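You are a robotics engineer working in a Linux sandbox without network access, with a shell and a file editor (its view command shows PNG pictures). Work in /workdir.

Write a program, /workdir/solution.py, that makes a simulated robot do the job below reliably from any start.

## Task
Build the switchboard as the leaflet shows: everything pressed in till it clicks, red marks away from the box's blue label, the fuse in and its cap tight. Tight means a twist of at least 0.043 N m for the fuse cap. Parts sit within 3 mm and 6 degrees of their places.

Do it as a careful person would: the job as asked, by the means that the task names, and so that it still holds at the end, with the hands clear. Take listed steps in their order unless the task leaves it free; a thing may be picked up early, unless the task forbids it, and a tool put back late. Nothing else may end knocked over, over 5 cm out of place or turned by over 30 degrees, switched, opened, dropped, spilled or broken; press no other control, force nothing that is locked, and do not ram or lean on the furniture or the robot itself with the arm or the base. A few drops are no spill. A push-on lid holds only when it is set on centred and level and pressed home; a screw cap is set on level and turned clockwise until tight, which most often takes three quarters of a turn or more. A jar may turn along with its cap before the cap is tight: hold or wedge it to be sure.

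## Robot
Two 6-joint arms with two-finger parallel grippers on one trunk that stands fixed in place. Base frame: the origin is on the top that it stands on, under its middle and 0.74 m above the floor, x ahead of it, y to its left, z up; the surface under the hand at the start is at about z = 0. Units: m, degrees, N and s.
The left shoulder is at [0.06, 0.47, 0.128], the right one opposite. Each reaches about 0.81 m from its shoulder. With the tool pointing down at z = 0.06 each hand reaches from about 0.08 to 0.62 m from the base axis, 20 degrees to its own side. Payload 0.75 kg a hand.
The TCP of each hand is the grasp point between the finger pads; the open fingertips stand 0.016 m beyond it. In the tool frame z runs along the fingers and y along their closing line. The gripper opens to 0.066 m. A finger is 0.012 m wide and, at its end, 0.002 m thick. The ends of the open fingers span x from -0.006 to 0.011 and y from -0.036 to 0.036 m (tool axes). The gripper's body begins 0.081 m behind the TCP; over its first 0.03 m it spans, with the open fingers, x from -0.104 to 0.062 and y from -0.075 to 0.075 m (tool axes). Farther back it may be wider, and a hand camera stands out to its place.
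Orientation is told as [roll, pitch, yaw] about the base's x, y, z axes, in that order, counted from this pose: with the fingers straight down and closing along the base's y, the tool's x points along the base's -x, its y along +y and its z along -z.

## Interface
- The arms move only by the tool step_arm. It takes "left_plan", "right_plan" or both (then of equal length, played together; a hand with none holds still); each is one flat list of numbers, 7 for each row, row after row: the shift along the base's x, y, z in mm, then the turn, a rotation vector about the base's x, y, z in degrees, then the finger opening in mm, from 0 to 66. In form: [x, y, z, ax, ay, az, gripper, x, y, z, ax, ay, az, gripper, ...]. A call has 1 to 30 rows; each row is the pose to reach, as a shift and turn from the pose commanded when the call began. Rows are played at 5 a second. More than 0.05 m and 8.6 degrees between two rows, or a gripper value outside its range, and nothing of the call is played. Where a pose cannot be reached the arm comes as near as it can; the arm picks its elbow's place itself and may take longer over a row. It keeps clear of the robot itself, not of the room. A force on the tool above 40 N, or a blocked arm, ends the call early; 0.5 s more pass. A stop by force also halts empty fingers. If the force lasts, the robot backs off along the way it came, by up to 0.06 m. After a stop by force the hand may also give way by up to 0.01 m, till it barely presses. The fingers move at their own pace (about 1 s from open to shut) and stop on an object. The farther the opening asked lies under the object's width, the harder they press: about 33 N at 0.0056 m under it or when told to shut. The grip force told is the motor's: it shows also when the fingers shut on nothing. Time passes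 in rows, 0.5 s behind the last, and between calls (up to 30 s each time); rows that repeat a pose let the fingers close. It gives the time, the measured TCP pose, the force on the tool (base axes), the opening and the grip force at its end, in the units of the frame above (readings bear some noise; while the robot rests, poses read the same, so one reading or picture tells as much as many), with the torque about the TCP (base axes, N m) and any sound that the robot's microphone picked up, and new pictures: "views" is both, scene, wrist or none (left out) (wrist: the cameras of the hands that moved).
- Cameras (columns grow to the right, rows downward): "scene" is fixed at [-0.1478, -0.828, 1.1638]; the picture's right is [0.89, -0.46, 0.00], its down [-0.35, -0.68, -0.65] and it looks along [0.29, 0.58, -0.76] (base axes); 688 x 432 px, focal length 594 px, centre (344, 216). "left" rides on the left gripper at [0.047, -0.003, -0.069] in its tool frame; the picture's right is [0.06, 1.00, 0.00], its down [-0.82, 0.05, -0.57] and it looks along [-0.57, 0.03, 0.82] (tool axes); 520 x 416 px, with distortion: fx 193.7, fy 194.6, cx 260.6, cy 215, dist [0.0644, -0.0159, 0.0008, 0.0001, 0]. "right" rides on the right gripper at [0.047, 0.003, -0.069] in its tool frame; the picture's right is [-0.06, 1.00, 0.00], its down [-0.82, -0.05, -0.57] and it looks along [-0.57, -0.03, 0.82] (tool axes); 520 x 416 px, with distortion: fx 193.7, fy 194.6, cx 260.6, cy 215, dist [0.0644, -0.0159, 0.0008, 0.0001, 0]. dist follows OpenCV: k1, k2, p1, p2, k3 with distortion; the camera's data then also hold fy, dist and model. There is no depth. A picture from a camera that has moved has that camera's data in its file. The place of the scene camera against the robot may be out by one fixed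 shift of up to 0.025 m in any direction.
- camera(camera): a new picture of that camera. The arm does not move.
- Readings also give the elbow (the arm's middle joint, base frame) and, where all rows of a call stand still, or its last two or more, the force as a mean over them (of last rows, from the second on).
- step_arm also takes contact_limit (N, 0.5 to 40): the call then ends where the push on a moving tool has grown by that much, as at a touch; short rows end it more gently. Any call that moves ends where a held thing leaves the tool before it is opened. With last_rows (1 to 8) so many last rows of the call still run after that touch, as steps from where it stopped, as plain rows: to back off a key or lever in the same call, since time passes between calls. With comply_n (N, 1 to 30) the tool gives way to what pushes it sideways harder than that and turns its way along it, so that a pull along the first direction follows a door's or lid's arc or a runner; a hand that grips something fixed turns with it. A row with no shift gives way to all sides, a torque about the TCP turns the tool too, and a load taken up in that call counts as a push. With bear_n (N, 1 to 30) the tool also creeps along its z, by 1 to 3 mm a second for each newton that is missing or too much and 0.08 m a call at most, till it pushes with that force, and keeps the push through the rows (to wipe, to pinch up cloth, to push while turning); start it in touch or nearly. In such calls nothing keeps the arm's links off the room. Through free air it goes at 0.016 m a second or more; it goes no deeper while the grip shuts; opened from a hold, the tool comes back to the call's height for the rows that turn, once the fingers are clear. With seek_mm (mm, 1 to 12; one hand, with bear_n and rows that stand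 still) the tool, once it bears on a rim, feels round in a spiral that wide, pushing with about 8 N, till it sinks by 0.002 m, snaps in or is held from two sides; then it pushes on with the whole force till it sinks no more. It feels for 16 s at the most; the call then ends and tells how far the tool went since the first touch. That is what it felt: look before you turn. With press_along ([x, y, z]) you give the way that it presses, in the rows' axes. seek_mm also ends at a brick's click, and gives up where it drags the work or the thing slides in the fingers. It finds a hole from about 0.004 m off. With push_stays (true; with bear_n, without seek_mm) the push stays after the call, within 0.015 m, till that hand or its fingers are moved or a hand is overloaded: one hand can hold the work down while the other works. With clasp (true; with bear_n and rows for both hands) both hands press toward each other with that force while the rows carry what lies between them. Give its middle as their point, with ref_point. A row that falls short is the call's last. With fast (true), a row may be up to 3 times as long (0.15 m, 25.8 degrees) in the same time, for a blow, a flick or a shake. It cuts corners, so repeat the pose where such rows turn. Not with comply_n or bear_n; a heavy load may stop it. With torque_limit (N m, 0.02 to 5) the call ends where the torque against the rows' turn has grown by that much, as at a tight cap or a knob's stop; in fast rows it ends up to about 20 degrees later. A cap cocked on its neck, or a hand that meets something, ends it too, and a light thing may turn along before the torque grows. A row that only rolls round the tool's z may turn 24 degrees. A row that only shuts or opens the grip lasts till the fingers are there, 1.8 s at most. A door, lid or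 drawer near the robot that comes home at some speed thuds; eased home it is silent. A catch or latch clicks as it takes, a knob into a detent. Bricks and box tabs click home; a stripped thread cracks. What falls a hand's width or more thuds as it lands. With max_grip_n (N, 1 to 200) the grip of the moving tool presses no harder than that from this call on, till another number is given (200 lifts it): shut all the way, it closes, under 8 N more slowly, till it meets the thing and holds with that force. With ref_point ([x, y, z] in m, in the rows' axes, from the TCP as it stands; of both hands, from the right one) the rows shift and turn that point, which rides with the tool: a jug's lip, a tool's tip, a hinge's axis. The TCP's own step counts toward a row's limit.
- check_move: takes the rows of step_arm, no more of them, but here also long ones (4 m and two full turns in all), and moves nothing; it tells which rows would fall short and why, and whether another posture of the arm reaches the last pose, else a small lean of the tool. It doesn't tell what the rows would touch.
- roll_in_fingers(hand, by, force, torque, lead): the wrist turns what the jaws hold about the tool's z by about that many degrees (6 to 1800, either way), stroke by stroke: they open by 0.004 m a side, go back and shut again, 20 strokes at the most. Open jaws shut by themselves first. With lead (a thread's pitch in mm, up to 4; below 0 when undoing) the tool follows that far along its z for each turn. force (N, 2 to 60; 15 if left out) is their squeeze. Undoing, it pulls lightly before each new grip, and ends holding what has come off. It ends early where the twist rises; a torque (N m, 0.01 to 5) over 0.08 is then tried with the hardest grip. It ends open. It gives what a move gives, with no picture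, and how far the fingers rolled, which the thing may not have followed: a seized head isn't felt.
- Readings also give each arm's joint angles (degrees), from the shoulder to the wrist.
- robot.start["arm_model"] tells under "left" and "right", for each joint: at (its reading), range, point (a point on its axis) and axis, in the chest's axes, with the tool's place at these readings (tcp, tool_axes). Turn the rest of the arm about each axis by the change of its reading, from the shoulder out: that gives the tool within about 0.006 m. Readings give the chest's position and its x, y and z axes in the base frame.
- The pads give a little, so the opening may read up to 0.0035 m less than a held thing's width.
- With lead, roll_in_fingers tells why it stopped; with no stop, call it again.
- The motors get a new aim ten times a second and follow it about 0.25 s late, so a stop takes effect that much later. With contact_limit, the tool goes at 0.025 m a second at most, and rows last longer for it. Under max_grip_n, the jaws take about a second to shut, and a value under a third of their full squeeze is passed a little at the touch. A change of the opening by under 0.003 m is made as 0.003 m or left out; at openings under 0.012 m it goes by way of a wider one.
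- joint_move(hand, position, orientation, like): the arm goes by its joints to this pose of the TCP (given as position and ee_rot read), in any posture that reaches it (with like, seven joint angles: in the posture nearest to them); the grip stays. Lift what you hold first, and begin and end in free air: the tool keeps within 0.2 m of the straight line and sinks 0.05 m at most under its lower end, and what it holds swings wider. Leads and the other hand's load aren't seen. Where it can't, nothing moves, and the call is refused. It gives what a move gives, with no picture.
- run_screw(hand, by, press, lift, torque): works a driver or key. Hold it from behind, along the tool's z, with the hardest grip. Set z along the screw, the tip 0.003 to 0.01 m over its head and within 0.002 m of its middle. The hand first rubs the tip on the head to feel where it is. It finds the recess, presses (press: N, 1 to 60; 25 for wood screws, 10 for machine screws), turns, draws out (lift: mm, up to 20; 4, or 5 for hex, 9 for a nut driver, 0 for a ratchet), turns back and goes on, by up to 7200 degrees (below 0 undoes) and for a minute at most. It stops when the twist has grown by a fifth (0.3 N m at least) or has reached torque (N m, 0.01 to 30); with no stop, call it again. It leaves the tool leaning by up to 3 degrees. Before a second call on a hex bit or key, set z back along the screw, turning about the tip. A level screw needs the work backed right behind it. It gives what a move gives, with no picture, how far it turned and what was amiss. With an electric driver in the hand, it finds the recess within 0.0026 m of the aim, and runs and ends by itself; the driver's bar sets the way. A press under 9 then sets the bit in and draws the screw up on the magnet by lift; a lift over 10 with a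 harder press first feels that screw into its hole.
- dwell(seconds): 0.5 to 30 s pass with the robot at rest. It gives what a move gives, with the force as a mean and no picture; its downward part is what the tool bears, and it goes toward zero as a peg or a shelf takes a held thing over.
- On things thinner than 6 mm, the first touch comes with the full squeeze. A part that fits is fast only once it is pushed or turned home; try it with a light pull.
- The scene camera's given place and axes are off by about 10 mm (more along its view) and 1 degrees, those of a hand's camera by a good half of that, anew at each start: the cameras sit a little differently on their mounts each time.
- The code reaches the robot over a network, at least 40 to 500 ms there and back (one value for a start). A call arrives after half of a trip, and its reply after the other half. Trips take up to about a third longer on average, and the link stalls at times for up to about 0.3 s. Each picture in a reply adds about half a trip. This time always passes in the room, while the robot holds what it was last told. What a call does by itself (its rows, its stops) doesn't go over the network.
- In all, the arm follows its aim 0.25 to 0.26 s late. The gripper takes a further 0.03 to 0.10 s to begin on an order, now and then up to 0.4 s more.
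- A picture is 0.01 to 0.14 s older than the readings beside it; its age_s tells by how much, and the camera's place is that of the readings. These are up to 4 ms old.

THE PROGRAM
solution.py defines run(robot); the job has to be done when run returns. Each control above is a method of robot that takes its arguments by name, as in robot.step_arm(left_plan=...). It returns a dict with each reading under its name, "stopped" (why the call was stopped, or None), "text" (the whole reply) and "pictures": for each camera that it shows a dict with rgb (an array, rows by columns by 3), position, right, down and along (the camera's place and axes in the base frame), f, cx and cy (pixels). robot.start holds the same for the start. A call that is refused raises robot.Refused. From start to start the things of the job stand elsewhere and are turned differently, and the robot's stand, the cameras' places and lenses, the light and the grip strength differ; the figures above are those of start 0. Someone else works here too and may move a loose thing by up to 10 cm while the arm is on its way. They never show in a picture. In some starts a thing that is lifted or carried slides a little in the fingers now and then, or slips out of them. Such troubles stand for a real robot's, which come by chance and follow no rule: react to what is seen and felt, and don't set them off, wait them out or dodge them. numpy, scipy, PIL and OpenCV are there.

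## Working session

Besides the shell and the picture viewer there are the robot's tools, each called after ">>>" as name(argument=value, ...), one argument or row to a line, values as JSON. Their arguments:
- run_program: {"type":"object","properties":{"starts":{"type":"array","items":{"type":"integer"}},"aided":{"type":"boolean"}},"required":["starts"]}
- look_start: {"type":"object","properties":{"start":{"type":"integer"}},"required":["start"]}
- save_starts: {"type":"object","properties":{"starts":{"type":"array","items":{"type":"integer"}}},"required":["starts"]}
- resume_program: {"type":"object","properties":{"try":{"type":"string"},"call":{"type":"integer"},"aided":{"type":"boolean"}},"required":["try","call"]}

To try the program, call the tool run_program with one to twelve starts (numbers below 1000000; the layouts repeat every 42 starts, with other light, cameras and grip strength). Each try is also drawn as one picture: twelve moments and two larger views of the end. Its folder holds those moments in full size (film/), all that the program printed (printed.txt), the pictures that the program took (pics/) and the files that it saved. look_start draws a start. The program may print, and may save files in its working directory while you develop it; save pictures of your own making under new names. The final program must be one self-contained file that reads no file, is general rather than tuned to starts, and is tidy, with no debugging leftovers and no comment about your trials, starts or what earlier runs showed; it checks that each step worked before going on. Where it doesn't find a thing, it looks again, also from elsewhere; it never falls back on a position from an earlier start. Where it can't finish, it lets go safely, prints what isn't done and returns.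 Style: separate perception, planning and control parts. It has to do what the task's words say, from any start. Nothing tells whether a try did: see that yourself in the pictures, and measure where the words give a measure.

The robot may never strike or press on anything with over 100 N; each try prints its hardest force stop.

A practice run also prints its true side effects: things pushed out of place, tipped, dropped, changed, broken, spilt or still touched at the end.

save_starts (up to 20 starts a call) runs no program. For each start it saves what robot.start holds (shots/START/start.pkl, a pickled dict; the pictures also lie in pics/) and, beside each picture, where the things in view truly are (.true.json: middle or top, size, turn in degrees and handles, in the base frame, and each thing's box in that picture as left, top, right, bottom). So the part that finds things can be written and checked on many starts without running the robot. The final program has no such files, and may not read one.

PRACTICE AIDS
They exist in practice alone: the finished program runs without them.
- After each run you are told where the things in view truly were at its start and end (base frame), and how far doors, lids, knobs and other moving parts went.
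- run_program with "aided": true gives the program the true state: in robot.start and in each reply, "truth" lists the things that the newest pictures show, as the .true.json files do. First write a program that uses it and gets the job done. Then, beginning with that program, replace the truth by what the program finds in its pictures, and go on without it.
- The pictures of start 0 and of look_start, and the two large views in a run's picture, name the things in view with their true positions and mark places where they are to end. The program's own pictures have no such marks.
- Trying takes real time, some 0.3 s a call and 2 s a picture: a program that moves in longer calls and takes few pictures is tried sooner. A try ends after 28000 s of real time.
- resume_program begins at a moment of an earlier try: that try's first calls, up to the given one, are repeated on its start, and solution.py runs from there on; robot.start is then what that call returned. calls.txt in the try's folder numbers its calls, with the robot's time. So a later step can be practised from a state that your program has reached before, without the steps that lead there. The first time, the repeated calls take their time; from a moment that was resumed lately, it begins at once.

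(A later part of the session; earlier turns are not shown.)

```bash
cd /workdir; cat src/35_world*
```

```text
# ======================================================================================================
# Perception: the map of the things, and the arms' errors
# ======================================================================================================

def spread(shifts, turns):
    """A covariance from standard deviations in mm and degrees."""
    return np.diag(np.r_[np.broadcast_to(shifts, 3), np.broadcast_to(turns, 3) * DEG] ** 2.0)


def turned(covariance, rotation):
    """A covariance in its parent's axes, told in those of a frame that is turned so."""
    both_parts = np.kron(np.eye(2), rotation[:3, :3].T)
    return both_parts @ covariance @ both_parts.T


# An arm's errors: its joints' zeros, the flex of joints 2 to 5, the pose of its base and that of its hand.
ARM_DOUBT = np.r_[np.array([1.2, 1.2, 1, 2.2, 2.2, 3, 0.12, 0.12, 0.4, 0.4]) * DEG,
                  5, 5, 4, np.full(3, 0.9 * DEG), 0.8, 0.5, 0.8, np.full(3, 0.3 * DEG)]
ARM_DRIFT = np.r_[np.array([0.01, 0.01, 0.01, 0.02, 0.02, 0.02]) * DEG, np.zeros(4), 0.05, 0.05, 0.05, np.zeros(9)]
HAND_OFFSET = np.array([0.9, 0, 0.6, 0, -0.2 * DEG, 0])
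PICTURE_NOISE = spread(0.15, 0.07)
SLIDE, TUMBLE = spread((4, 0.7, 4), (2, 10, 2)), spread((3, 3, 5), (10, 10, 6))
NUDGE = spread((1.5, 1.5, 0.2), (0.3, 0.3, 3))
SURE, MOST_VOTES = 60, 150


def ways_round(turns, height=None):
    """The ways in which a part fits its own outline: turned about its axis and, given its height, end for end."""
    ways = planar(0, 0, np.arange(turns) * 2 * np.pi / turns)
    return ways if height is None else np.concatenate([ways, ways @ rigid(turn(np.pi * Y), height * Z)])


# Kinds that share an outline, and the ways round in which they fit it.
LOOKALIKES = {kind: (kinds, ways) for kinds, ways in (
    (NARROW, ways_round(2)), (WIDE, ways_round(4)), (['knob'], ways_round(18, 16.1)), (['fuse cap'], ways_round(1, 17.8)),
    (['box'], ways_round(2)), (['frame'], ways_round(1)), (['fuse'], ways_round(1)), (['block'], ways_round(1))) for kind in kinds}
# What a patch of colour may be: its classes, its height, its least and greatest area, and the kinds.
CLUES = [((WHITE,), 22, 110, 4200, ('fuse holder', 'regulator')), ((WARM,), 10, 500, 3800, ('frame', 'block')),
         ((DARK, SLATE, RED), 12, 170, 1300, ('knob', 'fuse cap')), ((WHITE,), 4, 50, 330, ('fuse',))]


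class Thing:
    """A part. Its pose is told from its parent: the table (None), another thing, or a hand."""

    def __init__(self, kind, cells, fallen):
        self.kind, self.cells = kind, cells
        self.pose, self.parent, self.seen_in, self.best_fit, self.fallen = np.eye(4), None, None, 0.0, fallen
        self.kinds, self.ways = LOOKALIKES[kind]
        self.way, self.ever_fallen = 0, fallen
        self.forget_votes()

    @property
    def shape(self):
        return SHAPES[self.kind]

    @property
    def kind_margin(self):
        best = np.sort(self.votes.max(1))
        return best[-1] - best[-2] if len(best) > 1 else np.inf

    @property
    def turn_margin(self):
        votes = self.votes[self.kinds.index(self.kind)]
        unlike = (self.ways[:, 2, 2] < 0) | (self.ways[:, 1, 1] < 0.2) & (self.shape.turns == 1)
        return votes[self.way] - votes[unlike].max(initial=-np.inf)

    @property
    def certainty(self):
        return min(self.kind_margin, self.turn_margin)

    def forget_votes(self):
        self.votes = np.zeros((len(self.kinds), 1)) - 1000 * (self.ways[:, 2, 2] < 0) * (not self.fallen)

    def ballot(self, view, seen, others):
        """How far each kind and way round falls behind the best in one picture, where the thing is seen so."""
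        support = variant_support(view, [(SHAPES[kind], seen @ way) for kind in self.kinds for way in self.ways], others)
        support -= support.max()
        return MOST_VOTES * np.tanh(support / MOST_VOTES).reshape(self.votes.shape)


class World:
    """One Kalman filter over the arms' errors and the things' poses, fed by the hand cameras."""

    def __init__(self):
        count = len(ARM_DOUBT)
        self.errors = {hand: np.r_[np.zeros(count - 6), HAND_OFFSET] for hand in HANDS}
        self.arm_cells = {hand: np.arange(count) + count * k for k, hand in enumerate(HANDS)}
        self.covariance = np.diag(np.tile(ARM_DOUBT, 2) ** 2)
        self.mounts, self.things, self.box = dict(CAMERA_MOUNT), [], None
        self.last_loss, self.riddles, self.fuse_in_block = None, [], True

    def hand_pose(self, hand, joints, errors=None):
        """Where the hand truly is at these joint readings."""
        errors = self.errors[hand] if errors is None else errors
        flex = np.zeros(errors.shape[:-1] + (6,))
        flex[..., 1:5] = errors[..., 6:10]
        pose = chain(hand, joints + errors[..., :6] + flex * gravity_load(hand, joints))[0]
        return self._base(hand, errors) @ pose @ twist(errors[..., 16:])

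    def joints_for(self, hand, poses):
        """The joint readings at which the hand is truly at these poses."""
        errors = self.errors[hand]
        joints = solve_joints(hand, inverse(self._base(hand, errors)) @ poses @ inverse(twist(errors[16:]))) - errors[:6]
        return joints - np.r_[0, errors[6:10], 0] * gravity_load(hand, joints)

    @staticmethod
    def _base(hand, errors):
        return shift(SHOULDER[hand]) @ twist(errors[..., 10:16]) @ shift(-SHOULDER[hand])

    def camera(self, view):
        return self.hand_pose(view.hand, view.joints) @ self.mounts[view.hand]

    def pose_of(self, thing):
        """The pose on the table of a thing that isn't held."""
        return thing.pose if thing.parent is None else self.pose_of(thing.parent) @ thing.pose

    def standing(self):
        return [thing for thing in self.things if thing.parent not in HANDS]

    def add(self, kind, pose, covariance=None, parent=None, fallen=False):
        taken = {thing.cells[0] for thing in self.things}
        first = next(cell for cell in itertools.count(2 * len(ARM_DOUBT), 6) if cell not in taken)
        self.covariance = np.pad(self.covariance, (0, max(0, first + 6 - len(self.covariance))))
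        thing = Thing(kind, np.arange(first, first + 6), fallen)
        self.things.append(thing)
        self.put(thing, pose, covariance, parent, fallen)
        return thing

    def put(self, thing, pose, covariance=None, parent=None, fallen=False):
        """Starts a thing's pose anew. The covariance is in the parent's axes; by default it lies on the table."""
        if covariance is None:
            covariance = spread((25, 25, 0.25), (0.4, 0.4, 25))
        thing.pose, thing.parent, thing.fallen = pose, parent, fallen
        self.covariance[thing.cells] = self.covariance[:, thing.cells] = 0
        self.loosen(thing, covariance)

    def loosen(self, thing, covariance):
        free = np.r_[np.ones(5), 1 if thing.shape.turns < 12 else 0.01]
        self.covariance[np.ix_(thing.cells, thing.cells)] += turned(covariance, thing.pose) * np.outer(free, free)

    def remove(self, thing):
        self.things = [other for other in self.things if thing not in (other, other.parent)]

    def lose(self, thing, place):
        self.remove(thing)
        self.last_loss = place * (1, 1, 0)

    def empty_blocks(self):
        """From now on, no fuse is supposed to stand in what looks like its block."""
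        self.fuse_in_block = False
        self.things = [thing for thing in self.things if thing.parent not in self.things or thing.parent.kind != 'block']

    def forget_certainty(self):
        """Keeps the estimates but not the trust in them, so that the first pictures can be weighed again."""
        self.covariance[:] = 0
        for cells in self.arm_cells.values():
            self.covariance[cells, cells] = ARM_DOUBT ** 2
        self.put(self.box, self.box.pose, spread((25, 25, 0.05), (0.03, 0.03, 10)))

    def in_camera(self, view, thing):
        if thing.parent == view.hand:
            return inverse(self.mounts[view.hand]) @ thing.pose
        return inverse(self.camera(view)) @ self.pose_of(thing)

    def scene(self, view, without=()):
        """The things and the robot's footings as (shape, pose in the camera's frame) pairs."""
        back = inverse(self.camera(view))
        return [(thing.shape, self.in_camera(view, thing) if thing.parent == view.hand else back @ self.pose_of(thing))
                for thing in self.things if thing not in without and thing.parent in (view.hand, None, *self.things)
                ] + [(shape, back @ pose) for shape, pose in FOOTINGS]

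    def _sensitivity(self, view, thing, seen):
        """How a thing's pose in the camera's frame goes with the filter's state, and the noise beside that."""
        slope = np.zeros((6, len(self.covariance)))
        slope[:, thing.cells] = np.eye(6)
        distance = norm(apply(seen, thing.shape.middle))
        blur, sight = distance / view.focal[0], unit(apply(seen, thing.shape.middle)) @ seen[:3, :3]
        noise = spread(0.05 + 0.15 * blur, (0.04 + 0.25 * blur) / thing.shape.radius / DEG)
        noise[:3, :3] += np.outer(sight, sight) * (0.25 * blur * distance / thing.shape.radius) ** 2
        if thing.parent not in HANDS:
            if thing.parent is not None:
                slope[:, thing.parent.cells] = adjoint(inverse(thing.pose))
            errors = self.errors[view.hand]
            nudged = self.hand_pose(view.hand, view.joints, errors + 1e-5 * np.eye(len(errors)))
            moves = untwist(inverse(self.hand_pose(view.hand, view.joints)) @ nudged).T / 1e-5
            lever = adjoint(inverse(self.mounts[view.hand] @ seen))
            slope[:, self.arm_cells[view.hand]] = -lever @ moves
            noise += lever @ PICTURE_NOISE @ lever.T
        return slope, noise

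    def doubt(self, view, thing):
        """The covariance of a thing's pose in the camera's frame."""
        slope, noise = self._sensitivity(view, thing, self.in_camera(view, thing))
        return slope @ self.covariance @ slope.T + 2 * noise

    def _correct(self, view, thing, fit):
        expected = self.in_camera(view, thing)
        slope, noise = self._sensitivity(view, thing, expected)
        shared = self.covariance @ slope.T
        gain = np.linalg.inv(np.eye(6) + fit.information @ (slope @ shared + noise))
        change = shared @ gain @ (fit.information @ untwist(inverse(expected) @ fit.pose) + fit.pull)
        self.covariance -= shared @ gain @ fit.information @ shared.T
        self.covariance = (self.covariance + self.covariance.T) / 2
        for hand, cells in self.arm_cells.items():
            self.errors[hand] = self.errors[hand] + change[cells]
        for other in self.things:
            other.pose = other.pose @ twist(change[other.cells])
        thing.seen_in, thing.best_fit = view, max(thing.best_fit, fit.score)

    def _vote(self, view, thing, fit, others):
        """Weighs the kinds and ways round that a thing may have. Where it takes over another, it tells the turn."""
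        if thing.certainty > 3 * MOST_VOTES:
            return None
        thing.votes += thing.ballot(view, fit.pose, others)
        if thing.votes.max() < thing.votes[thing.kinds.index(thing.kind), thing.way] + 0.5:
            return None
        kind, thing.way = np.unravel_index(thing.votes.argmax(), thing.votes.shape)
        spin = thing.ways[thing.way]
        thing.kind, thing.pose, thing.ways = thing.kinds[kind], thing.pose @ spin, inverse(spin) @ thing.ways
        change = adjoint(inverse(spin))
        self.covariance[thing.cells] = change @ self.covariance[thing.cells]
        self.covariance[:, thing.cells] = self.covariance[:, thing.cells] @ change.T
        return spin

    def measure(self, view, thing, guess=None, search=None):
        """Fits a thing where it is expected, or at a guess. Where that holds, the filter learns from it."""
        others, up = self.scene(view, [thing]), self.camera(view)[2, :3]
        if guess is None:
            guess = self.in_camera(view, thing)
        fit = EdgeFit(view, thing.shape, guess, self.doubt(view, thing) if search is None else search, others, up)
        if fit.score > 0.3:
            spin = self._vote(view, thing, fit, others) if thing.parent is None else None
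            if spin is not None:
                nearby = turned(spread(1, (1, 1, 8 if thing.kind == 'knob' else 1)), np.eye(3))
                fit = EdgeFit(view, thing.shape, fit.pose @ spin, nearby, others, up)
        likeness = Likeness(view, thing.shape, fit.pose, others)
        found = (fit.score > 0.45 and likeness.inside > 0.12 and fit.score + likeness.inside / 2 > 0.8
                 and fit.length > (12 if thing.kind == 'fuse' else 25))
        note('   measure', thing.kind, found, 'score', fit.score, 'len', int(fit.length), 'in', likeness.inside, 'shown', likeness.shown, 'd', untwist(inverse(self.in_camera(view, thing)) @ fit.pose) / [1, 1, 1, DEG, DEG, DEG]) if VERBOSE or not found else 0  #D
        if found:
            askew = mark_angle(view, fit.pose) if thing.kind == 'knob' else None
            if askew is not None:
                note('   mark', askew / DEG, untwist(inverse(self.in_camera(view, thing)) @ fit.pose)[5] / DEG + askew / DEG)  #D
                fit.turn_by(askew)
            self._correct(view, thing, fit)
        return found

    def face_is_right(self, part):
        """Whether the last picture of a part in the box bears out its kind and the side of its mark."""
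        view = part.seen_in
        votes = part.ballot(view, self.in_camera(view, part), self.scene(view, [part]))
        note('  face', part.kind, votes.round().tolist(), part.way)  #D
        return votes[part.kinds.index(part.kind), part.way] > -SURE

    def measure_contents(self, view):
        """Measures the parts in the box that are in view. Tells whether most are where they should be."""
        parts = [part for part in self.things if part.parent is self.box
                 and Likeness(view, part.shape, self.in_camera(view, part), self.scene(view, [part])).shown > 0.2]
        return sum(self.measure(view, part) for part in parts) > max(len(parts) / 2, 1)

    def track(self, view, thing):
        """Measures a held part, which may have slid, or a fallen one, which may lie tilted.

        It is taken to do so only where that fits the picture clearly better.
        """
        self.loosen(thing, spread(0.1, 0.1))
        guess, others, up = self.in_camera(view, thing), self.scene(view, [thing]), self.camera(view)[2, :3]
        play, known = TUMBLE if thing.fallen else SLIDE, self.doubt(view, thing)
        still, *moved = (EdgeFit(view, thing.shape, guess, known + scale * turned(play, thing.pose), others, up)
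                         for scale in (0, 0.1, 1))
        best = max(moved, key=lambda fit: fit.score)
        if best.score < 0.72 or best.score < still.score + 0.08 + 0.4 * (1 - best.score):
            return self.measure(view, thing)
        note('   SLID', thing.kind, thing.fallen, still.score, best.score, mm(inverse(guess) @ best.pose))  #D
< truncated 11 characters >f.loosen(thing, play)
        return self.measure(view, thing, best.pose, turned(play, thing.pose) / 25)

    def prepare(self, view):
        view.hide_fingers(self.mounts[view.hand])
        cells = self.arm_cells[view.hand]
        self.covariance[cells, cells] += ARM_DRIFT ** 2

    def sweep(self, view, reach=420, lost=None):
        """Checks all loose things in a picture, drops those that are gone and adds those that are new.

        Parts like a lost kind may rest in any way.
        """
        doubted = []
        for thing in sorted(self.things, key=lambda thing: -thing.shape.radius):
            if thing.parent is not None or thing not in self.things:
                continue
            seen = self.in_camera(view, thing)
            if norm(seen[:3, 3]) > reach + 2 * thing.shape.radius or apply(seen, thing.shape.corners)[:, 2].max() < 50:
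                continue
            likeness = Likeness(view, thing.shape, seen, self.scene(view, [thing]))
            if likeness.shown < {'box': 0.06, 'frame': 0.25}.get(thing.kind, 0.7):
                continue
            if (self.track if thing.fallen else self.measure)(view, thing) or thing is self.box:
                continue
            if likeness.bare > 0.75:
                note('  gone', thing.kind, thing.pose[:3, 3])  #D
                self.lose(thing, thing.pose[:3, 3])
                continue
            self.loosen(thing, NUDGE)
            if likeness.inside < 0.6 or not self.measure(view, thing):
                doubted.append(thing)
        self.discover(view, doubted, reach, lost)

    def unexplained(self, view, without=()):
        """The pixels' classes, with -1 where a known thing or a finger shows."""
        mask = np.zeros(view.labels.shape, np.uint8)
        for shape, pose in self.scene(view, without)[:-len(FOOTINGS)]:
            for corners in shape.solids:
                corners = apply(pose, corners)
                if corners[:, 2].min() > 10:
                    cv2.fillConvexPoly(mask, cv2.convexHull(np.rint(view.project(corners)).astype(np.int32)), 1)
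        return np.where((cv2.dilate(mask, np.ones((5, 5), np.uint8)) > 0) | view.hidden, -1, view.labels)

    def patches(self, view, labels, classes, height, reach):
        """The patches of these classes on the table: each one's middle, area, share of table round it, and
        whether it is cut off by a finger or the picture's edge."""
        camera, out_of_sight = self.camera(view), np.pad(view.hidden[2:-2, 2:-2], 2, constant_values=True)
        mask = cv2.morphologyEx(np.isin(labels, classes).astype(np.uint8), cv2.MORPH_OPEN, np.ones((2, 2), np.uint8))
        numbers = ndimage.label(mask)[0]
        for number, area in enumerate(ndimage.find_objects(numbers), 1):
            area = tuple(slice(max(part.start - 6, 0), part.stop + 6) for part in area)
            patch = numbers[area] == number
            if patch.sum() < 25:
                continue
            rays = view.rays(np.argwhere(patch)[:, ::-1] + (area[1].start, area[0].start)) @ camera[:3, :3].T
            depth = (camera[2, 3] - height) / np.maximum(-rays[:, 2], 0.05)
            middle = np.average(camera[:3, 3] + rays * depth[:, None], axis=0, weights=depth ** 3)
            ring = labels[area][ndimage.binary_dilation(patch, iterations=5) & ~patch]
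            cut = out_of_sight[area][ndimage.binary_dilation(patch, iterations=2)].sum() > 8
            distance = norm(middle - camera[:3, 3])
            if distance < min(reach, 2.2 * (camera[2, 3] - height)) and -90 < middle[0] < 740:
                yield middle, (depth ** 3).sum() / (camera[2, 3] - height) / view.focal.prod(), np.mean(ring <= TABLE), cut

    def discover(self, view, doubted, reach, lost):
        labels, fallen = self.unexplained(view, doubted), LOOKALIKES[lost][0] if lost else ()
        for classes, height, least, most, kinds in CLUES[:None if lost == 'fuse' else -1]:
            for seed, area, free, cut in list(self.patches(view, labels, classes, height, reach)):
                room = min(norm(seed[:2] - base) - radius for base, radius in FEET)
                if not least < area < most or free < 0.25 or room < 0:
                    continue
                self.riddles += [seed] if room > 15 else []
                if cut and 'frame' not in kinds:
                    continue
                camera = self.camera(view)
                options = [match_template(view, labels, camera, SHAPES[kind], rest, seed, 8 + SHAPES[kind].radius / 2)
                           + (kind,) for kind in kinds for rest in likely_rests(kind, kind in fallen)]
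                options.sort(key=lambda option: -option[0])
                for worth, pose, kind in options[:2]:
                    if worth > max(0.5 * least, 0.75 * options[0][0]) and self._adopt(view, kind, pose, doubted, kind in fallen):
                        labels = self.unexplained(view, doubted)
                        break

    def _adopt(self, view, kind, pose, doubted, fallen):
        """Takes a guessed thing into the map if its edges and colours bear it out."""
        camera, shape, others = self.camera(view), SHAPES[kind], self.scene(view, doubted)
        search = turned(spread((2.5, 2.5, 1.5), (0.7, 0.7, 170 / shape.radius)), pose)
        fit = EdgeFit(view, shape, inverse(camera) @ pose, search, others, camera[2, :3])
        likeness = Likeness(view, shape, fit.pose, others)
        middle = apply(camera @ fit.pose, shape.middle)
        clashes = [thing for thing in self.standing() if thing.kind != 'frame' != kind
                   and thing.shape.distance(apply(inverse(self.pose_of(thing)), middle)) < 0.4 * min(shape.high - shape.low)
                   or thing.kind == 'frame' == kind and norm(self.pose_of(thing)[:3, 3] - middle) < 40]
        good = (fit.score > 0.5 and likeness.inside > 0.55 and fit.score + likeness.inside > 1.3
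                and likeness.around > 0.6 and likeness.shown > (0.55 if kind == 'frame' else 0.85))
        note('  adopt?', kind, good, middle.round(), 'score', fit.score, 'in', likeness.inside, 'around', likeness.around, 'shown', likeness.shown, len(clashes)) if VERBOSE or good else 0  #D
        if not good or any(thing not in doubted for thing in clashes):
            return False
        for thing in clashes:
            self.remove(thing)
        thing = self.add(kind, pose, fallen=fallen)
        if not self.measure(view, thing, fit.pose, search / 4):
            self.remove(thing)
            return False
        if kind == 'block' and self.fuse_in_block:
            self.add('fuse', FUSE_IN_BLOCK, spread(0.5, 1.5), thing)
        return True

    def gaps_about(self, place, cell=2.0):
        """A function that tells how far points near a place are from the table and the things; below zero inside them."""
        corner, size = place * (1, 1, 0) - (170, 170, 5), np.array([171, 171, 56])
        points = lattice(*map(np.arange, size)) * cell + corner
        solid = points[:, 2] < 0
        for shape, pose in [(thing.shape, self.pose_of(thing)) for thing in self.standing()] + FOOTINGS:
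            if norm(pose[:2, 3] - place[:2]) < 200 + shape.radius:
                local = apply(inverse(pose), points)
                near = np.flatnonzero(((local > shape.low) & (local < shape.high)).all(1))
                solid[near] |= shape.gap(local[near]) < 0
        solid = solid.reshape(size)
        gaps = cell * np.where(solid, 0.5 - ndimage.distance_transform_edt(solid), ndimage.distance_transform_edt(~solid) - 0.5)
        return lambda some: gaps[tuple(np.moveaxis(np.clip(np.rint((some - corner) / cell).astype(int), 0, size - 1), -1, 0))]

    def guess_fallen(self, views, kind, place, over_table):
        """The best pose for a part that lies anyhow near a place, on or against other things, or None."""
        fallen_case(self, views, (kind, place))  #D
        shape, gaps, random = SHAPES[kind], self.gaps_about(place), np.random.default_rng(0)
        places = random.uniform((-130, -130, 0), (130, 130, 95), (400000, 3)) + place * (1, 1, 0)
        places = places[(gaps(places) > 0) & (gaps(places) < min(1.5 * shape.radius, 40)) & over_table(places)]
        if len(views) < 3 or len(places) < 1000:
            return None
        backdrops = [Backdrop(view, self.camera(view), self.scene(view), over_table) for view in views]
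        poses, worths = fit_to_backdrops(backdrops, shape, places, gaps, random)
        if kind in ('knob', 'fuse cap'):
            level = np.concatenate([shape.rests[:1], planar(0, 0, np.arange(0, 180, 22.5) * DEG) @ shape.rests[1]])
            level = rigid(level[:, :3, :3], apply(poses[worths.argmax()], shape.middle)) @ shift(-shape.middle)
            poses, worths = np.concatenate([poses, level]), np.r_[worths, np.full(len(level), worths.max())]
        search = spread(1, 50 / shape.radius)
        edges = np.mean([[EdgeFit(view, shape, inverse(self.camera(view)) @ pose, search, self.scene(view), self.camera(view)[2, :3]).score
                          for pose in poses] for view in views[-5:]], 0)
        best = np.argmax(edges + np.minimum(worths, 1) / 3)
        note('  FALLEN?', kind, len(views), worths[best], edges[best], 'middle', apply(poses[best], shape.middle), 'tilt', np.arccos(poses[best, 2, 2]) / DEG)  #D
        return poses[best] if worths[best] > 0.05 and edges[best] > 0.35 else None

    def add_fallen(self, kind, pose, views):
        """Takes a fallen part into the map if most of these pictures bear it out."""
        if SHAPES[kind].turns == 12:
            pose = pose @ planar(0, 0, heading(-pose[2, :3]))
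        if kind == 'frame' and pose[2, 2] < 0:
            pose = pose @ FRAME_OVER
        thing = self.add(kind, pose, spread(1.5, 100 / SHAPES[kind].radius), fallen=True)
        if sum(self.track(view, thing) for view in views) <= len(views) / 2 or thing.best_fit < 0.75:
            self.remove(thing)

    def open_riddles(self):
        """The places where patches were seen that no known thing explains, those seen most often first."""
        seeds, places = np.reshape(self.riddles, (-1, 3)), []
        for thing in self.standing():
            seeds = seeds[thing.shape.distance(apply(inverse(self.pose_of(thing)), seeds)) > 12]
        while len(seeds):
            near = norm(seeds[:, None] - seeds) < 20
            group = near[near.sum(1).argmax()]
            places.append(seeds[group].mean(0))
            seeds = seeds[norm(seeds - places[-1]) > 45]
        return places

    def refind_box(self, view):
        """Looks for the box, with all that is in it, round where it was."""
        parts = [thing for thing in self.things if self.box in (thing, thing.parent)]
        camera, before = self.camera(view), self.box.pose
        shape = Shape([(paint, apply(inverse(before) @ self.pose_of(part), corners)) for part in parts
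                       for paint, corners in zip(part.shape.paints, part.shape.solids)], [], spacing=3.0)
        labels = np.where(view.hidden, -1, view.labels)
        pose = match_template(view, labels, camera, shape, np.eye(4), before[:3, 3], 110)[1]
        pose = pose @ planar(0, 0, np.pi * (pose[:3, 0] @ before[:3, 0] < 0))
        fit = EdgeFit(view, shape, inverse(camera) @ pose, spread((5, 5, 3), (1, 1, 3)), [], camera[2, :3])
        note('  refind', fit.score, mm(inverse(before) @ pose))  #D
        if fit.score < 0.55:
            return False
        self.put(self.box, pose, spread((15, 15, 0.05), (0.03, 0.03, 8)))
        for thing in self.things:
            if thing.parent is None and thing is not self.box and self.box.shape.distance(apply(inverse(pose), thing.pose[:3, 3])) < 5:
                self.remove(thing)
        return self.measure(view, self.box, fit.pose, spread(1, 0.5))

    def find_box(self, view):
        """The best fit of the box to the greatest patch of its plate's colour, as (worth, pose), or None."""
        labels = np.where(view.hidden, -1, view.labels)
        patches = [patch for patch in self.patches(view, labels, (SLATE,), PLATE_TOP, 600)
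                   if 4000 < patch[1] < 35000 and 60 < patch[0][0] < 600]
        if patches:
            seed = max(patches, key=lambda patch: patch[1])[0]
            return match_template(view, labels, self.camera(view), SHAPES['box'], np.eye(4), seed, 50)

    def fix_box(self, view, pose):
        """Fits the box from a rough pose in this picture. Neighbouring fits are tried, as its slots repeat."""
        camera, shape = self.camera(view), SHAPES['box']
        others = self.scene(view, [thing for thing in self.things if self.box in (thing, thing.parent)])
        search = spread((5, 5, 8), (3, 3, 3))
        fits = [EdgeFit(view, shape, inverse(camera) @ pose @ planar(x, 0, yaw), search, others, camera[2, :3])
                for x, yaw in ((0, 0), (-12, 0), (12, 0), (0, np.pi))[:3 if self.box else 4]]
        best = max(fits, key=lambda fit: fit.score)
        note('  fix_box', [round(float(f.score), 2) for f in fits])  #D
        if best.score < 0.55:
            return False
        if self.box is None:
            flat = camera @ best.pose
            self.box = self.add('box', planar(*flat[:2, 3], heading(flat[:, 0])), spread((40, 40, 0.05), (0.03, 0.03, 15)))
        return self.measure(view, self.box, best.pose, spread(1, 0.5))


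FEET = [(np.zeros(2), 55)] + [(SHOULDER[hand][:2], 100) for hand in HANDS]


def likely_rests(kind, fallen):
    """The ways of resting that look different: those in which parts are laid out, or all."""
    rests = SHAPES[kind].rests
    if kind == 'fuse':
        return rests[1:]
    if len(rests) == 6:
        return [rests[k] for k in ((0, 1, 3, 5) if fallen else (0, 1) if kind in NARROW else (0,))]
    return rests[:2 if fallen else 1]


def learn_world(world, views):
    """Finds the box, learns the arms' errors from it, and then maps the other things."""
    for view in views:
        world.prepare(view)
    guesses = [(*guess, view) for view in views for guess in [world.find_box(view)] if guess]
    guesses.sort(key=lambda guess: -guess[0])
    good = []
    for worth, pose, view in guesses:
        if world.box is not None:
            if sum(other.hand == view.hand for other in good) > 1:
                pose = world.box.pose
            else:
                pose = world.find_box(view)[1]
                pose = pose @ planar(0, 0, np.pi * (pose[:3, 0] @ world.box.pose[:3, 0] < 0))
                if norm(pose[:3, 3] - world.box.pose[:3, 3]) > 110 or pose[:3, 0] @ world.box.pose[:3, 0] < 0.9:
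                    continue
        if worth > 6000 and world.fix_box(view, pose):
            good.append(view)
    if {view.hand for view in good} != set(HANDS):
        return False
    seen = [world.in_camera(view, world.box) for view in good]
    world.forget_certainty()
    for view, guess in zip(good, seen):
        world.measure(view, world.box, guess, spread(2, 1))
    return True
```

```bash
cd /workdir; cat src/20_parts*; grep -n "fuse\|TROUBLE\|insert\|borne\|align" runs/052_start344/notes.txt | tail -80 | cut -c1-220
```

```text
# ======================================================================================================
# The parts, and where the leaflet puts them
# ======================================================================================================

# Classes of pixels, and the paints of the parts: a class and a colour in a white-balanced picture.
TABLE, WHITE, DARK, SLATE, WARM, RED, GREEN = range(7)
PAINT = {'table': (TABLE, (85, 112, 106)), 'white': (WHITE, (165, 172, 176)), 'steel': (WHITE, (110, 125, 140)),
         'dark': (DARK, (46, 48, 56)), 'black': (DARK, (24, 24, 28)), 'slate': (SLATE, (95, 105, 122)),
         'tan': (WARM, (150, 135, 85)), 'wood': (WARM, (160, 125, 80)), 'yellow': (WARM, (165, 153, 54)),
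         'red': (RED, (140, 40, 40)), 'green': (GREEN, (35, 120, 60))}

PITCH, ROW, PLATE_TOP = 22.5, 39.0, 40.0
BODY_HEIGHT, FACE_HEIGHT, KNOB_HEIGHT = 22.0, 31.0, 16.0
NARROW = ('switch', 'fuse holder', 'pilot light', 'bell push')
WIDE = ('socket', 'regulator')


def cuboid(xs, ys, zs):
    return lattice(xs, ys, zs)


def rod(radius, zs, x=0, y=0, sides=16):
    angles = np.arange(sides) * 2 * np.pi / sides
    return np.array([(x + radius * np.cos(a), y + radius * np.sin(a), z) for z in zs for a in angles])


def both(half):
    return -half, half


class Shape:
    """A part as painted convex solids, with points along its edges and the ways in which it can rest.

    With by_hue it is sought by its outer edges alone, and by their change of hue rather than of brightness.
    """

    def __init__(self, solids, rests, turns=1, spacing=2.0, by_hue=False):
        self.turns, self.by_hue, self.paints = turns, by_hue, [paint for paint, _ in solids]
        self.classes = np.array([PAINT[paint][0] for paint, _ in solids])
        self.colours = np.array([PAINT[paint][1] for paint, _ in solids], float)
        self.solids = [corners for _, corners in solids]
        self.corners = np.concatenate(self.solids)
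        self.low, self.high = self.corners.min(0), self.corners.max(0)
        self.middle, self.radius = (self.low + self.high) / 2, norm(self.high - self.low) / 2
        self.rests = [self.resting(turn(np.array(rest) * DEG)) for rest in rests]
        planes, edges = [], []
        for corners in self.solids:
            hull = ConvexHull(corners)
            _, first, face = np.unique(hull.equations.round(4) + 0.0, axis=0, return_index=True, return_inverse=True)
            planes.append(hull.equations[first])
            for one, (triangle, neighbours) in enumerate(zip(hull.simplices, hull.neighbors)):
                for corner, other in enumerate(neighbours):
                    if other > one and face[one] != face[other]:
                        a, b = corners[np.delete(triangle, corner)]
                        count = max(1, round(norm(b - a) / spacing))
                        edges += [(a + (b - a) * (k + 0.5) / count, (b - a) / count,
                                   hull.equations[one, :3], hull.equations[other, :3]) for k in range(count)]
        self.planes = np.concatenate(planes)
        self.owner = np.repeat(np.arange(len(planes)), [len(p) for p in planes])
        self.first_plane = np.searchsorted(self.owner, np.arange(len(planes)))
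        edges = np.array(edges)
        if by_hue:
            edges = edges[(np.abs(edges[:, 0, :2]) > self.high[:2] - 0.1).any(1)]
        self.points, self.steps, self.sides = edges[:, 0], edges[:, 1], edges[:, 2:]

    def resting(self, rotation):
        """The pose in which the part, turned so, lies on the table with its middle over the origin."""
        middle = rotation @ self.middle
        return rigid(rotation, (-middle[0], -middle[1], -(self.corners @ rotation[2]).min()))

    def cast(self, origin, rays):
        """For each ray: how far along it the part is met, on which solid, and the normal there."""
        slope = (self.planes[:, :3] @ rays.T).astype(np.float32)
        slope[slope == 0] = 1e-9
        depth = -(self.planes[:, :3] @ origin + self.planes[:, 3]).astype(np.float32)[:, None] / slope
        entries = np.where(slope < 0, depth, -np.inf)
        near = np.maximum.reduceat(entries, self.first_plane)
        far = np.minimum.reduceat(np.where(slope > 0, depth, np.inf), self.first_plane)
        near[(near > far) | (near < 0)] = np.inf
        solid = near.argmin(0)
        face = np.where(self.owner[:, None] == solid, entries, -np.inf).argmax(0)
        return near.min(0), solid, self.planes[face, :3]

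    def surface(self, random, count=4000):
        """Points strewn over the part's surface, with their normals and classes."""
        samples = []
        for origin in self.middle + 10 * self.radius * unit(random.normal(size=(count // 10, 3))):
            rays = random.uniform(self.middle - self.radius, self.middle + self.radius, (40, 3)) - origin
            depth, solid, normals = self.cast(origin, rays)
            hit = np.isfinite(depth)
            samples.append(np.c_[origin + rays[hit] * depth[hit, None], normals[hit], self.classes[solid[hit]]])
        samples = random.permutation(np.concatenate(samples))
        return samples[:, :3], samples[:, 3:6], samples[:, 6].astype(int)

    def gap(self, points):
        """From the nearest solid's farthest plane: a close lower bound of the distance."""
        return np.maximum.reduceat(points @ self.planes[:, :3].T + self.planes[:, 3], self.first_plane, axis=-1).min(-1)

    def distance(self, points):
        """From the part's bounding box; below zero inside it."""
        beyond = np.abs(points - self.middle) - (self.high - self.low) / 2
        return norm(np.maximum(beyond, 0)) + np.maximum.reduce(list(np.moveaxis(beyond, -1, 0))).clip(max=0)


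def box_shape():
    wall, slot, divider = 3, 19.45, 1.57
    x, y, plate = 88 - wall, 78 - wall, (PLATE_TOP - 12, PLATE_TOP)
    solids = [('white', cuboid(both(88), (s * y, s * 78), (0, PLATE_TOP))) for s in both(1)]
    solids += [('white', cuboid((s * x, s * 88), both(y), (0, PLATE_TOP))) for s in both(1)]
    solids += [('slate', cuboid(both(x), ys, plate)) for ys in ((-y, -ROW - slot), both(ROW - slot), (ROW + slot, y))]
    for row, cuts in ((ROW, (-2, 0, 1)), (-ROW, (-2, -1, 0, 1))):
        bars = [(s * x, s * (3 * PITCH - divider)) for s in both(1)]
        bars += [(cut * PITCH - divider, cut * PITCH + divider) for cut in cuts]
        solids += [('slate', cuboid(xs, (row - slot, row + slot), plate)) for xs in bars]
    return Shape(solids + [('black', cuboid(both(x), both(y), (1, 15)))], [(0, 0, 0)], spacing=3.0)


def module_shape(wide, face, turns=1):
    body, cap = (20.5, 22.2) if wide else (9.3, 11.0)
    foot = cuboid(both(body - 2), both(17.1), [0])
    solids = [('dark', np.concatenate([foot, cuboid(both(body), both(19.1), (3, BODY_HEIGHT))])),
              ('white', cuboid(both(cap), both(22.5), (BODY_HEIGHT, FACE_HEIGHT)))]
    rests = [(0, 0, 0), (0, 85, 0), (0, -85, 0), (80, 0, 0), (-80, 0, 0), (0, 180, 0)]
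    return Shape(solids + face, rests, turns)


def rocker(half, ys, proud):
    """A piece of the switch's sloping rocker."""
    return np.array([(x, y, z) for x in both(half) for y in ys for z in (30, 33.5 - 0.067 * y + proud)])


def frame_shape():
    """The frame's opening widens toward the bottom."""
    bars = [[cuboid(both(74), (s * (22.9 + flare), s * 29.3), zs), cuboid((s * (67.7 + flare), s * 74), both(25), zs)]
            for s in both(1) for flare, zs in ((0, (7, 8)), (2.1, [0]))]
    bars = [np.concatenate(pair) for upper, lower in (bars[:2], bars[2:]) for pair in zip(upper, lower)]
    return Shape([('tan', bar) for bar in bars], [(0, 0, 0), (90, 0, 0), (180, 0, 0)], turns=2, spacing=2.5, by_hue=True)


PRINT = (30, FACE_HEIGHT + 0.1)
BELL = ((5.8, -6.4), (3, 3.5), (1.2, 5.4))
ROUND_RESTS = [(0, 0, 0), (0, 90, 0), (0, 180, 0)]
SHAPES = {
    'box': box_shape(),
    'switch': module_shape(False, [('white', rocker(9.4, both(20.5), 0)), ('red', rocker(4, (15.6, 18.5), 0.1))]),
    'fuse holder': module_shape(False, [('dark', rod(5.9, (30, 35.2)))], turns=2),
    'pilot light': module_shape(False, [('green', cuboid(both(6.3), both(13.1), (30, 32)))], turns=2),
    'bell push': module_shape(False, [('yellow', cuboid(both(9), (-16.6, 13.4), (30, 33.3))),
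                                      ('black', np.concatenate([cuboid(both(half), [y], (33, 33.4)) for half, y in BELL])),
                                      ('red', cuboid(both(3.8), (16.6, 19.5), PRINT))]),
    'socket': module_shape(True, [('red', cuboid(both(3.9), (18.1, 20.9), PRINT)),
                                  ('black', rod(4.1, PRINT, 0, 10.4, 10))]
                           + [('black', rod(2.7, PRINT, x, -11.6, 8)) for x in both(9.55)]),
    'regulator': module_shape(True, [('red', cuboid(both(3.9), (17.2, 20), PRINT)), ('steel', rod(3, (30, 40.5)))]),
    'frame': frame_shape(),
    'knob': Shape([('dark', rod(12.4, (0.1, KNOB_HEIGHT))), ('red', cuboid(both(1.5), (1, 12), (15, 16.1))),
                   ('black', rod(3.3, (0, 1), sides=8))], ROUND_RESTS),
    'fuse cap': Shape([('dark', rod(9.15, (0.1, 17.8))), ('black', rod(6.8, (0, 1), sides=12))], ROUND_RESTS, turns=12),
    'fuse': Shape([('steel', rod(3, (0, 5), sides=12)), ('white', rod(3, (5, 27), sides=12)),
                   ('steel', rod(3, (27, 32), sides=12))], ROUND_RESTS[:2], turns=12, spacing=0.8),
    'block': Shape([('wood', cuboid(both(22), both(22), (0, 15.5)))], [(0, 0, 0)], turns=4),
}
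# The robot's own footings: each arm's plate and column, and the post between the arms.
ARM_FOOT = Shape([('dark', apply(planar(0, 0, np.pi / 8), rod(108, (0, 12), sides=8))), ('dark', rod(61, (0, 85), sides=12))], [], spacing=50)
POST = Shape([('white', rod(50, (0, 30), sides=12)), ('dark', rod(30, (0, 200), sides=8))], [], spacing=50)
FOOTINGS = [(ARM_FOOT, shift(SHOULDER[hand] * (1, 1, 0))) for hand in HANDS] + [(POST, np.eye(4))]
FUSE_IN_BLOCK = shift(5 * Z)
FRAME_OVER = rigid(turn(np.pi * X), 8 * Z)

# The modules in the leaflet's order, each with its middle in the box's frame. The blue label is at -y.
SLOTS = [(kind, shift((x * PITCH, y, PLATE_TOP - BODY_HEIGHT))) for kind, x, y in (
    ('switch', -2.5, ROW), ('socket', -1, ROW), ('switch', 0.5, ROW), ('socket', 2, ROW),
    ('fuse holder', -2.5, -ROW), ('pilot light', -1.5, -ROW), ('switch', -0.5, -ROW),
    ('bell push', 0.5, -ROW), ('regulator', 2, -ROW))]
FRAME_SEATS = [shift((0, y, PLATE_TOP)) for y in (ROW, -ROW)]
HOLDER, REGULATOR = 4, 8
# In their modules' frames: the seat of the knob and of the fuse cap, the fuse's seat, and the tops of neck and shaft.
FACE_SEAT, FUSE_SEAT, NECK_TOP, SHAFT_TOP = shift(FACE_HEIGHT * Z), shift(14 * Z), 35.2, 40.5
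CAP_ON_NECK, CAP_PITCH = shift(33.5 * Z), 1.4
455:[926 p211] DROP fuse [ 444. -386.  126.] in box [-195.  218.  126.]
457:[929 p211] TROUBLE the fuse slipped out of the fingers
458:[929 p211]   SEARCH fuse [ 432.43 -330.5     0.  ] [[211.0, 371.0, 10.0], [272.0, 225.0, 13.0], [339.0, 320.0, 12.0], [345.0, 464.0, 12.0], [292.0, 345.0, 12.0], [205.0, -74.0, 12.0], [511.0, -117.0, 14.0], [509.0, -
459:[937 p214]   FALLEN? fuse 3 0.35 0.86 middle [ 443.96 -386.3    16.42] tilt 4.43
460:[941 p216]   adopt? fuse True [ 449. -380.    3.] score 0.87 in 0.66 around 1.00 shown 1.00 0
461:[941 p216]   plan fuse 27.25 [('r', 0, 45, 5.3), ('r', 1, 44, 12.0)] 19 2
462:[944 p217]   take fuse 16 True [-0.    0.41 -0.01  1.2  -0.02 -0.  ]
463:[946 p218]    SLID fuse True 0.33 0.76 [ 0.24 -1.13  0.02  2.69  1.35  1.18]
464:[946 p218]   take fuse 0 True [ 0.13 -1.01  0.67  3.28  2.2   0.02]
467:[951 p219]   plan fuse 11.95 [('r', 1, 44, 12.0)] 1 1
468:[956 p221]   align [-0.17 -0.33 -1.    0.05 -0.05 -0.09] [-0.13 -0.09  0.11 -0.02  0.01  0.02] False
469:[965 p221]   insert [0. 0. 0.] [-0.26 -0.26 -0.35  0.07 -0.16  0.1 ]
470:[965 p221]   inserted [-0.26 -0.26 -0.35  0.07 -0.16  0.1 ]
471:[968 p222]   SEATED fuse [ 0.02 -0.06  0.07  0.05  0.02  0.  ]
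473:[969 p222]   plan fuse cap 6.00 [('r', 0, 0, 0.0), ('r', 1, 0, 0.0)] 2 2
474:[973 p223]   take fuse cap 16 True [-0.1   0.02 -0.05  0.06  0.04 -0.  ]
475:[975 p224]   take fuse cap 0 True [-0.14  0.04 -0.08  0.11  0.03 -0.  ]
478:[979 p225]   plan fuse cap 0.00 [('r', 1, 0, 0.0)] 1 1
479:[981 p225] DROP fuse cap [ 163. -133.   99.] in box [ 84. -38.  99.]
481:[984 p225] TROUBLE the fuse cap slipped out of the fingers
482:[984 p225]   SEARCH fuse cap [ 199.61 -127.57    0.  ] [[211.0, 371.0, 10.0], [272.0, 225.0, 13.0], [339.0, 320.0, 12.0], [345.0, 464.0, 12.0], [292.0, 345.0, 12.0], [512.0, -113.0, 12.0], [205.0, -74.0, 12.0], [523.
483:[988 p226]   adopt? fuse cap True [ 141. -134.    9.] score 0.65 in 0.82 around 0.92 shown 0.99 0
487:[994 p226]   plan fuse cap 45.38 [('r', 0, 0, 2.4), ('r', 4, 0, 1.8), ('l', 4, 37, 1.4), ('l', 3, 52, 6.2), ('r', 3, 52, 6.2), ('r', 2, 37, 1.3)] 61 6
488:[1001 p227]    SLID fuse cap True 0.44 0.93 [-0.45 -1.73 -4.54 -0.45  3.57 -0.43]
489:[1001 p227]   take fuse cap 16 True [-0.29 -1.65 -4.2  -1.22  4.52 -0.  ]
490:[1003 p228]   take fuse cap 0 False [-0.31 -1.68 -4.16 -1.22  4.52 -0.  ]
493:[1012 p229]   plan fuse cap 35.34 [('r', 10, 1, 0.2), ('l', 10, 37, 1.4), ('l', 3, 52, 6.2), ('r', 3, 52, 6.2), ('r', 2, 37, 1.3)] 60 5
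497:[1024 p231]   plan fuse cap 35.21 [('l', 0, 37, 1.4), ('l', 3, 52, 6.2), ('r', 3, 52, 6.2), ('r', 2, 37, 1.3)] 61 4
498:[1031 p232]   take fuse cap 16 True [-0.08  0.06 -0.1  -0.01  0.04 -0.  ]
499:[1033 p233]    measure fuse cap False score 0.42 len 199 in 0.94 shown 1.00 d [-0.12  0.4  -2.13 -0.13  0.13  0.02]
500:[1033 p233]    measure fuse cap False score 0.42 len 197 in 0.96 shown 1.00 d [-0.97  0.39 -1.07 -0.01 -0.04  0.02]
501:[1033 p233]   take fuse cap 0 False [-0.08  0.06 -0.1  -0.01  0.04 -0.  ]
506:[1040 p234]   plan fuse cap 23.81 [('l', 3, 53, 6.2), ('r', 3, 52, 6.2), ('r', 2, 37, 1.3)] 46 3
508:[1048 p236]    measure fuse cap False score 0.37 len 320 in 0.86 shown 1.00 d [ 0.7  -1.47 -1.4  -1.71  0.4  -0.12]
509:[1048 p236]    measure fuse cap False score 0.35 len 288 in 0.86 shown 1.00 d [-0.21 -0.51 -2.37  0.99 -0.37  0.06]
510:[1048 p236]   adopt? fuse cap True [121.  77.   7.] score 0.51 in 0.86 around 0.75 shown 1.00 1
511:[1048 p236] TROUBLE the fuse cap is not where or what it seemed
513:[1050 p236]   plan fuse cap 6.00 [('r', 0, 0, 0.0), ('r', 1, 0, 0.0)] 2 2
514:[1058 p237]   take fuse cap 16 True [ 0.7  -0.29 -0.07 -0.02  0.02 -0.  ]
515:[1060 p238]   take fuse cap 0 True [ 0.86 -0.25 -0.07 -0.03  0.05 -0.  ]
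517:[1066 p239] TROUBLE the grip on the fuse cap is wrong
518:[1068 p239]   plan fuse cap 6.00 [('r', 0, 0, 0.0), ('r', 1, 0, 0.0)] 2 4
520:[1072 p240]   take fuse cap 16 True [-0.39 -0.26  0.01 -0.05 -0.   -0.  ]
521:[1074 p241]   take fuse cap 0 True [-0.6  -0.33  0.04 -0.07 -0.01 -0.01]
523:[1079 p242] TROUBLE the grip on the fuse cap is wrong
524:[1081 p242]   plan fuse cap 6.00 [('r', 0, 0, 0.0), ('r', 1, 0, 0.0)] 2 6
525:[1084 p243]   take fuse cap 16 True [ 0.1  -0.18  0.02 -0.01 -0.03  0.  ]
526:[1086 p244]   take fuse cap 0 True [ 0.17 -0.22  0.02  0.01 -0.07  0.  ]
528:[1093 p245] TROUBLE the grip on the fuse cap is wrong
529:[1095 p245]   plan fuse cap 6.00 [('r', 0, 0, 0.0), ('r', 1, 0, 0.0)] 2 8
530:[1098 p246]   take fuse cap 16 True [-0.07  0.02 -0.    0.   -0.02 -0.  ]
531:[1100 p247]    measure fuse cap False score 0.37 len 99 in 0.83 shown 1.00 d [ 0.27  0.29 -0.73 -0.32 -0.35  0.03]
532:[1100 p247]   take fuse cap 0 True [ 0.43  1.78  0.04 -0.02  0.02 -0.  ]
534:[1104 p248]    measure fuse cap False score 0.38 len 86 in 0.81 shown 0.94 d [ 0.58 -0.09  0.03  0.08  0.11 -0.  ]
536:[1104 p248]   plan fuse cap 0.00 [('r', 1, 0, 0.0)] 1 1
537:[1108 p249]    measure fuse cap False score 0.22 len 91 in 0.82 shown 0.93 d [ 0.18 -0.78 -0.46  0.83  0.11 -0.06]
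539:[1110 p250]    measure fuse cap False score 0.38 len 85 in 0.87 shown 0.95 d [ 0.94  0.06 -0.53  0.02 -0.19  0.01]
540:[1112 p251]    measure fuse cap False score 0.23 len 75 in 0.85 shown 0.93 d [-0.41 -1.09 -0.77  0.63 -0.2   0.06]
541:[1112 p251]   align [0.12 1.13 1.24 0.26 0.03 0.1 ] [ 0.02 -0.09  0.06  0.    0.   -0.  ] False
542:[1122 p251]    borne 5.54 [0.5 1.1 7.7]
543:[1123 p251]   insert [0. 0. 0.] [-0.85 -0.73  5.89 -0.26  0.44  0.04]
544:[1124 p252]    measure fuse cap False score 0.37 len 93 in 0.87 shown 0.95 d [ 1.28  0.12 -1.14  0.13 -0.45 -0.02]
545:[1124 p252]   inserted [-0.64 -0.85  6.02 -0.21  0.35  0.08]
551:[1203 p258] TROUBLE the fuse cap is not where it was left
552:[1203 p258]   SEARCH fuse cap [ 303.37 -129.89    0.  ] [[211.0, 371.0, 10.0], [206.0, -75.0, 12.0], [272.0, 225.0, 13.0], [339.0, 320.0, 12.0], [345.0, 464.0, 12.0], [292.0, 345.0, 12.0], [512.0, -113.0, 12.0], [523
553:[1219 p261]   FALLEN? fuse cap 3 0.87 0.94 middle [ 301.53 -130.09   61.27] tilt 90.00
554:[1234 p265]   FALLEN? fuse cap 7 0.74 0.92 middle [ 301.57 -130.85   61.41] tilt 89.27
555:[1236 p265]   plan fuse cap 16.65 [('l', 0, 46, 3.1), ('l', 2, 45, 1.6), ('r', 2, 0, 0.0), ('r', 1, 0, 0.0)] 18 8
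556:[1241 p266]   take fuse cap 16 True [-0.   -0.03 -0.03 -0.02 -0.29 -0.  ]
557:[1243 p267]   take fuse cap 0 True [ 0.02 -0.07 -0.04  0.03 -0.49 -0.  ]
561:[1250 p268]   plan fuse cap 7.86 [('l', 2, 45, 1.9), ('r', 2, 0, 0.0), ('r', 1, 0, 0.0)] 9 7
564:[1259 p270]   plan fuse cap 6.00 [('r', 0, 0, 0.0), ('r', 1, 0, 0.0)] 2 4
565:[1267 p271]   take fuse cap 16 True [-0.48 -0.17 -0.11 -0.04 -0.07  0.  ]
566:[1269 p272]   take fuse cap 0 True [-0.53 -0.12 -0.15 -0.11 -0.14  0.  ]
569:[1274 p273]   plan fuse cap 0.00 [('r', 1, 0, 0.0)] 1 1
571:[1283 p276]    SLID fuse cap False 0.92 1.00 [-0.01  0.05 -0.09 -0.2  -0.12  0.07]
572:[1283 p276]   align [-0.87 -0.3   0.15 -0.08 -0.12  0.18] [-0.01  0.04 -0.15 -0.08 -0.27 -0.01] True
573:[1290 p276]    borne 0.39 [-1.4 -0.9  6.7]
574:[1291 p276]   insert [0. 0. 0.] [ 0.41  0.39  0.38 -0.02 -0.18 -0.1 ]
575:[1291 p276]   inserted [ 0.41  0.39  0.38 -0.02 -0.18 -0.1 ]
```

```bash
cd /workdir; cat dev/pp; sed -n 464,472p runs/052_start344/notes.txt | cut -c1-200; dev/pp 052_start344 946 951 956 968; ls runs/052_start344 | head -40
```

```text
#!/usr/bin/env python
import cv2,pickle,numpy as np,sys
L=pickle.load(open(f'/workdir/runs/{sys.argv[1]}/log.pkl','rb'))
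ks=np.array([k for k,(n,kw,r) in enumerate(L) if k and r.get('pictures')]); out=[]
for a in sys.argv[2:]:
    k=ks[np.abs(ks-int(a)).argmin()]; p=list(L[k][2]['pictures'].values())[0]; im=cv2.imdecode(p['rgb'],1)[...,::-1].copy(); cv2.putText(im,str(k),(5,20),0,0.7,(255,255,255),2); out.append(im)
n=3 if len(out)>4 else 2
out+=[out[0]*0]*(-len(out)%n)
cv2.imwrite('/workdir/m1.png',np.vstack([np.hstack(out[i:i+n]) for i in range(0,len(out),n)]))
[946 p218]   take fuse 0 True [ 0.13 -1.01  0.67  3.28  2.2   0.02]
[949 p218]   grip [-0.27 -0.    0.14] opening 4.90 6
[951 p219]   held [-0.27  0.    0.14  0.    0.    0.  ]
[951 p219]   plan fuse 11.95 [('r', 1, 44, 12.0)] 1 1
[956 p221]   align [-0.17 -0.33 -1.    0.05 -0.05 -0.09] [-0.13 -0.09  0.11 -0.02  0.01  0.02] False
[965 p221]   insert [0. 0. 0.] [-0.26 -0.26 -0.35  0.07 -0.16  0.1 ]
[965 p221]   inserted [-0.26 -0.26 -0.35  0.07 -0.16  0.1 ]
[968 p222]   SEATED fuse [ 0.02 -0.06  0.07  0.05  0.02  0.  ]
[968 p222] CHECKPOINT 1 call 968
calls.txt
cp_0.pkl
cp_1.pkl
cp_10.pkl
cp_11.pkl
cp_12.pkl
cp_13.pkl
cp_14.pkl
cp_2.pkl
cp_3.pkl
cp_4.pkl
cp_5.pkl
cp_6.pkl
cp_7.pkl
cp_8.pkl
cp_9.pkl
fallen_1219.pkl
fallen_1234.pkl
fallen_301.pkl
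fallen_318.pkl
fallen_783.pkl
fallen_793.pkl
fallen_812.pkl
fallen_937.pkl
film
film.png
log.pkl
notes.txt
pics
printed.txt
solution.py
```

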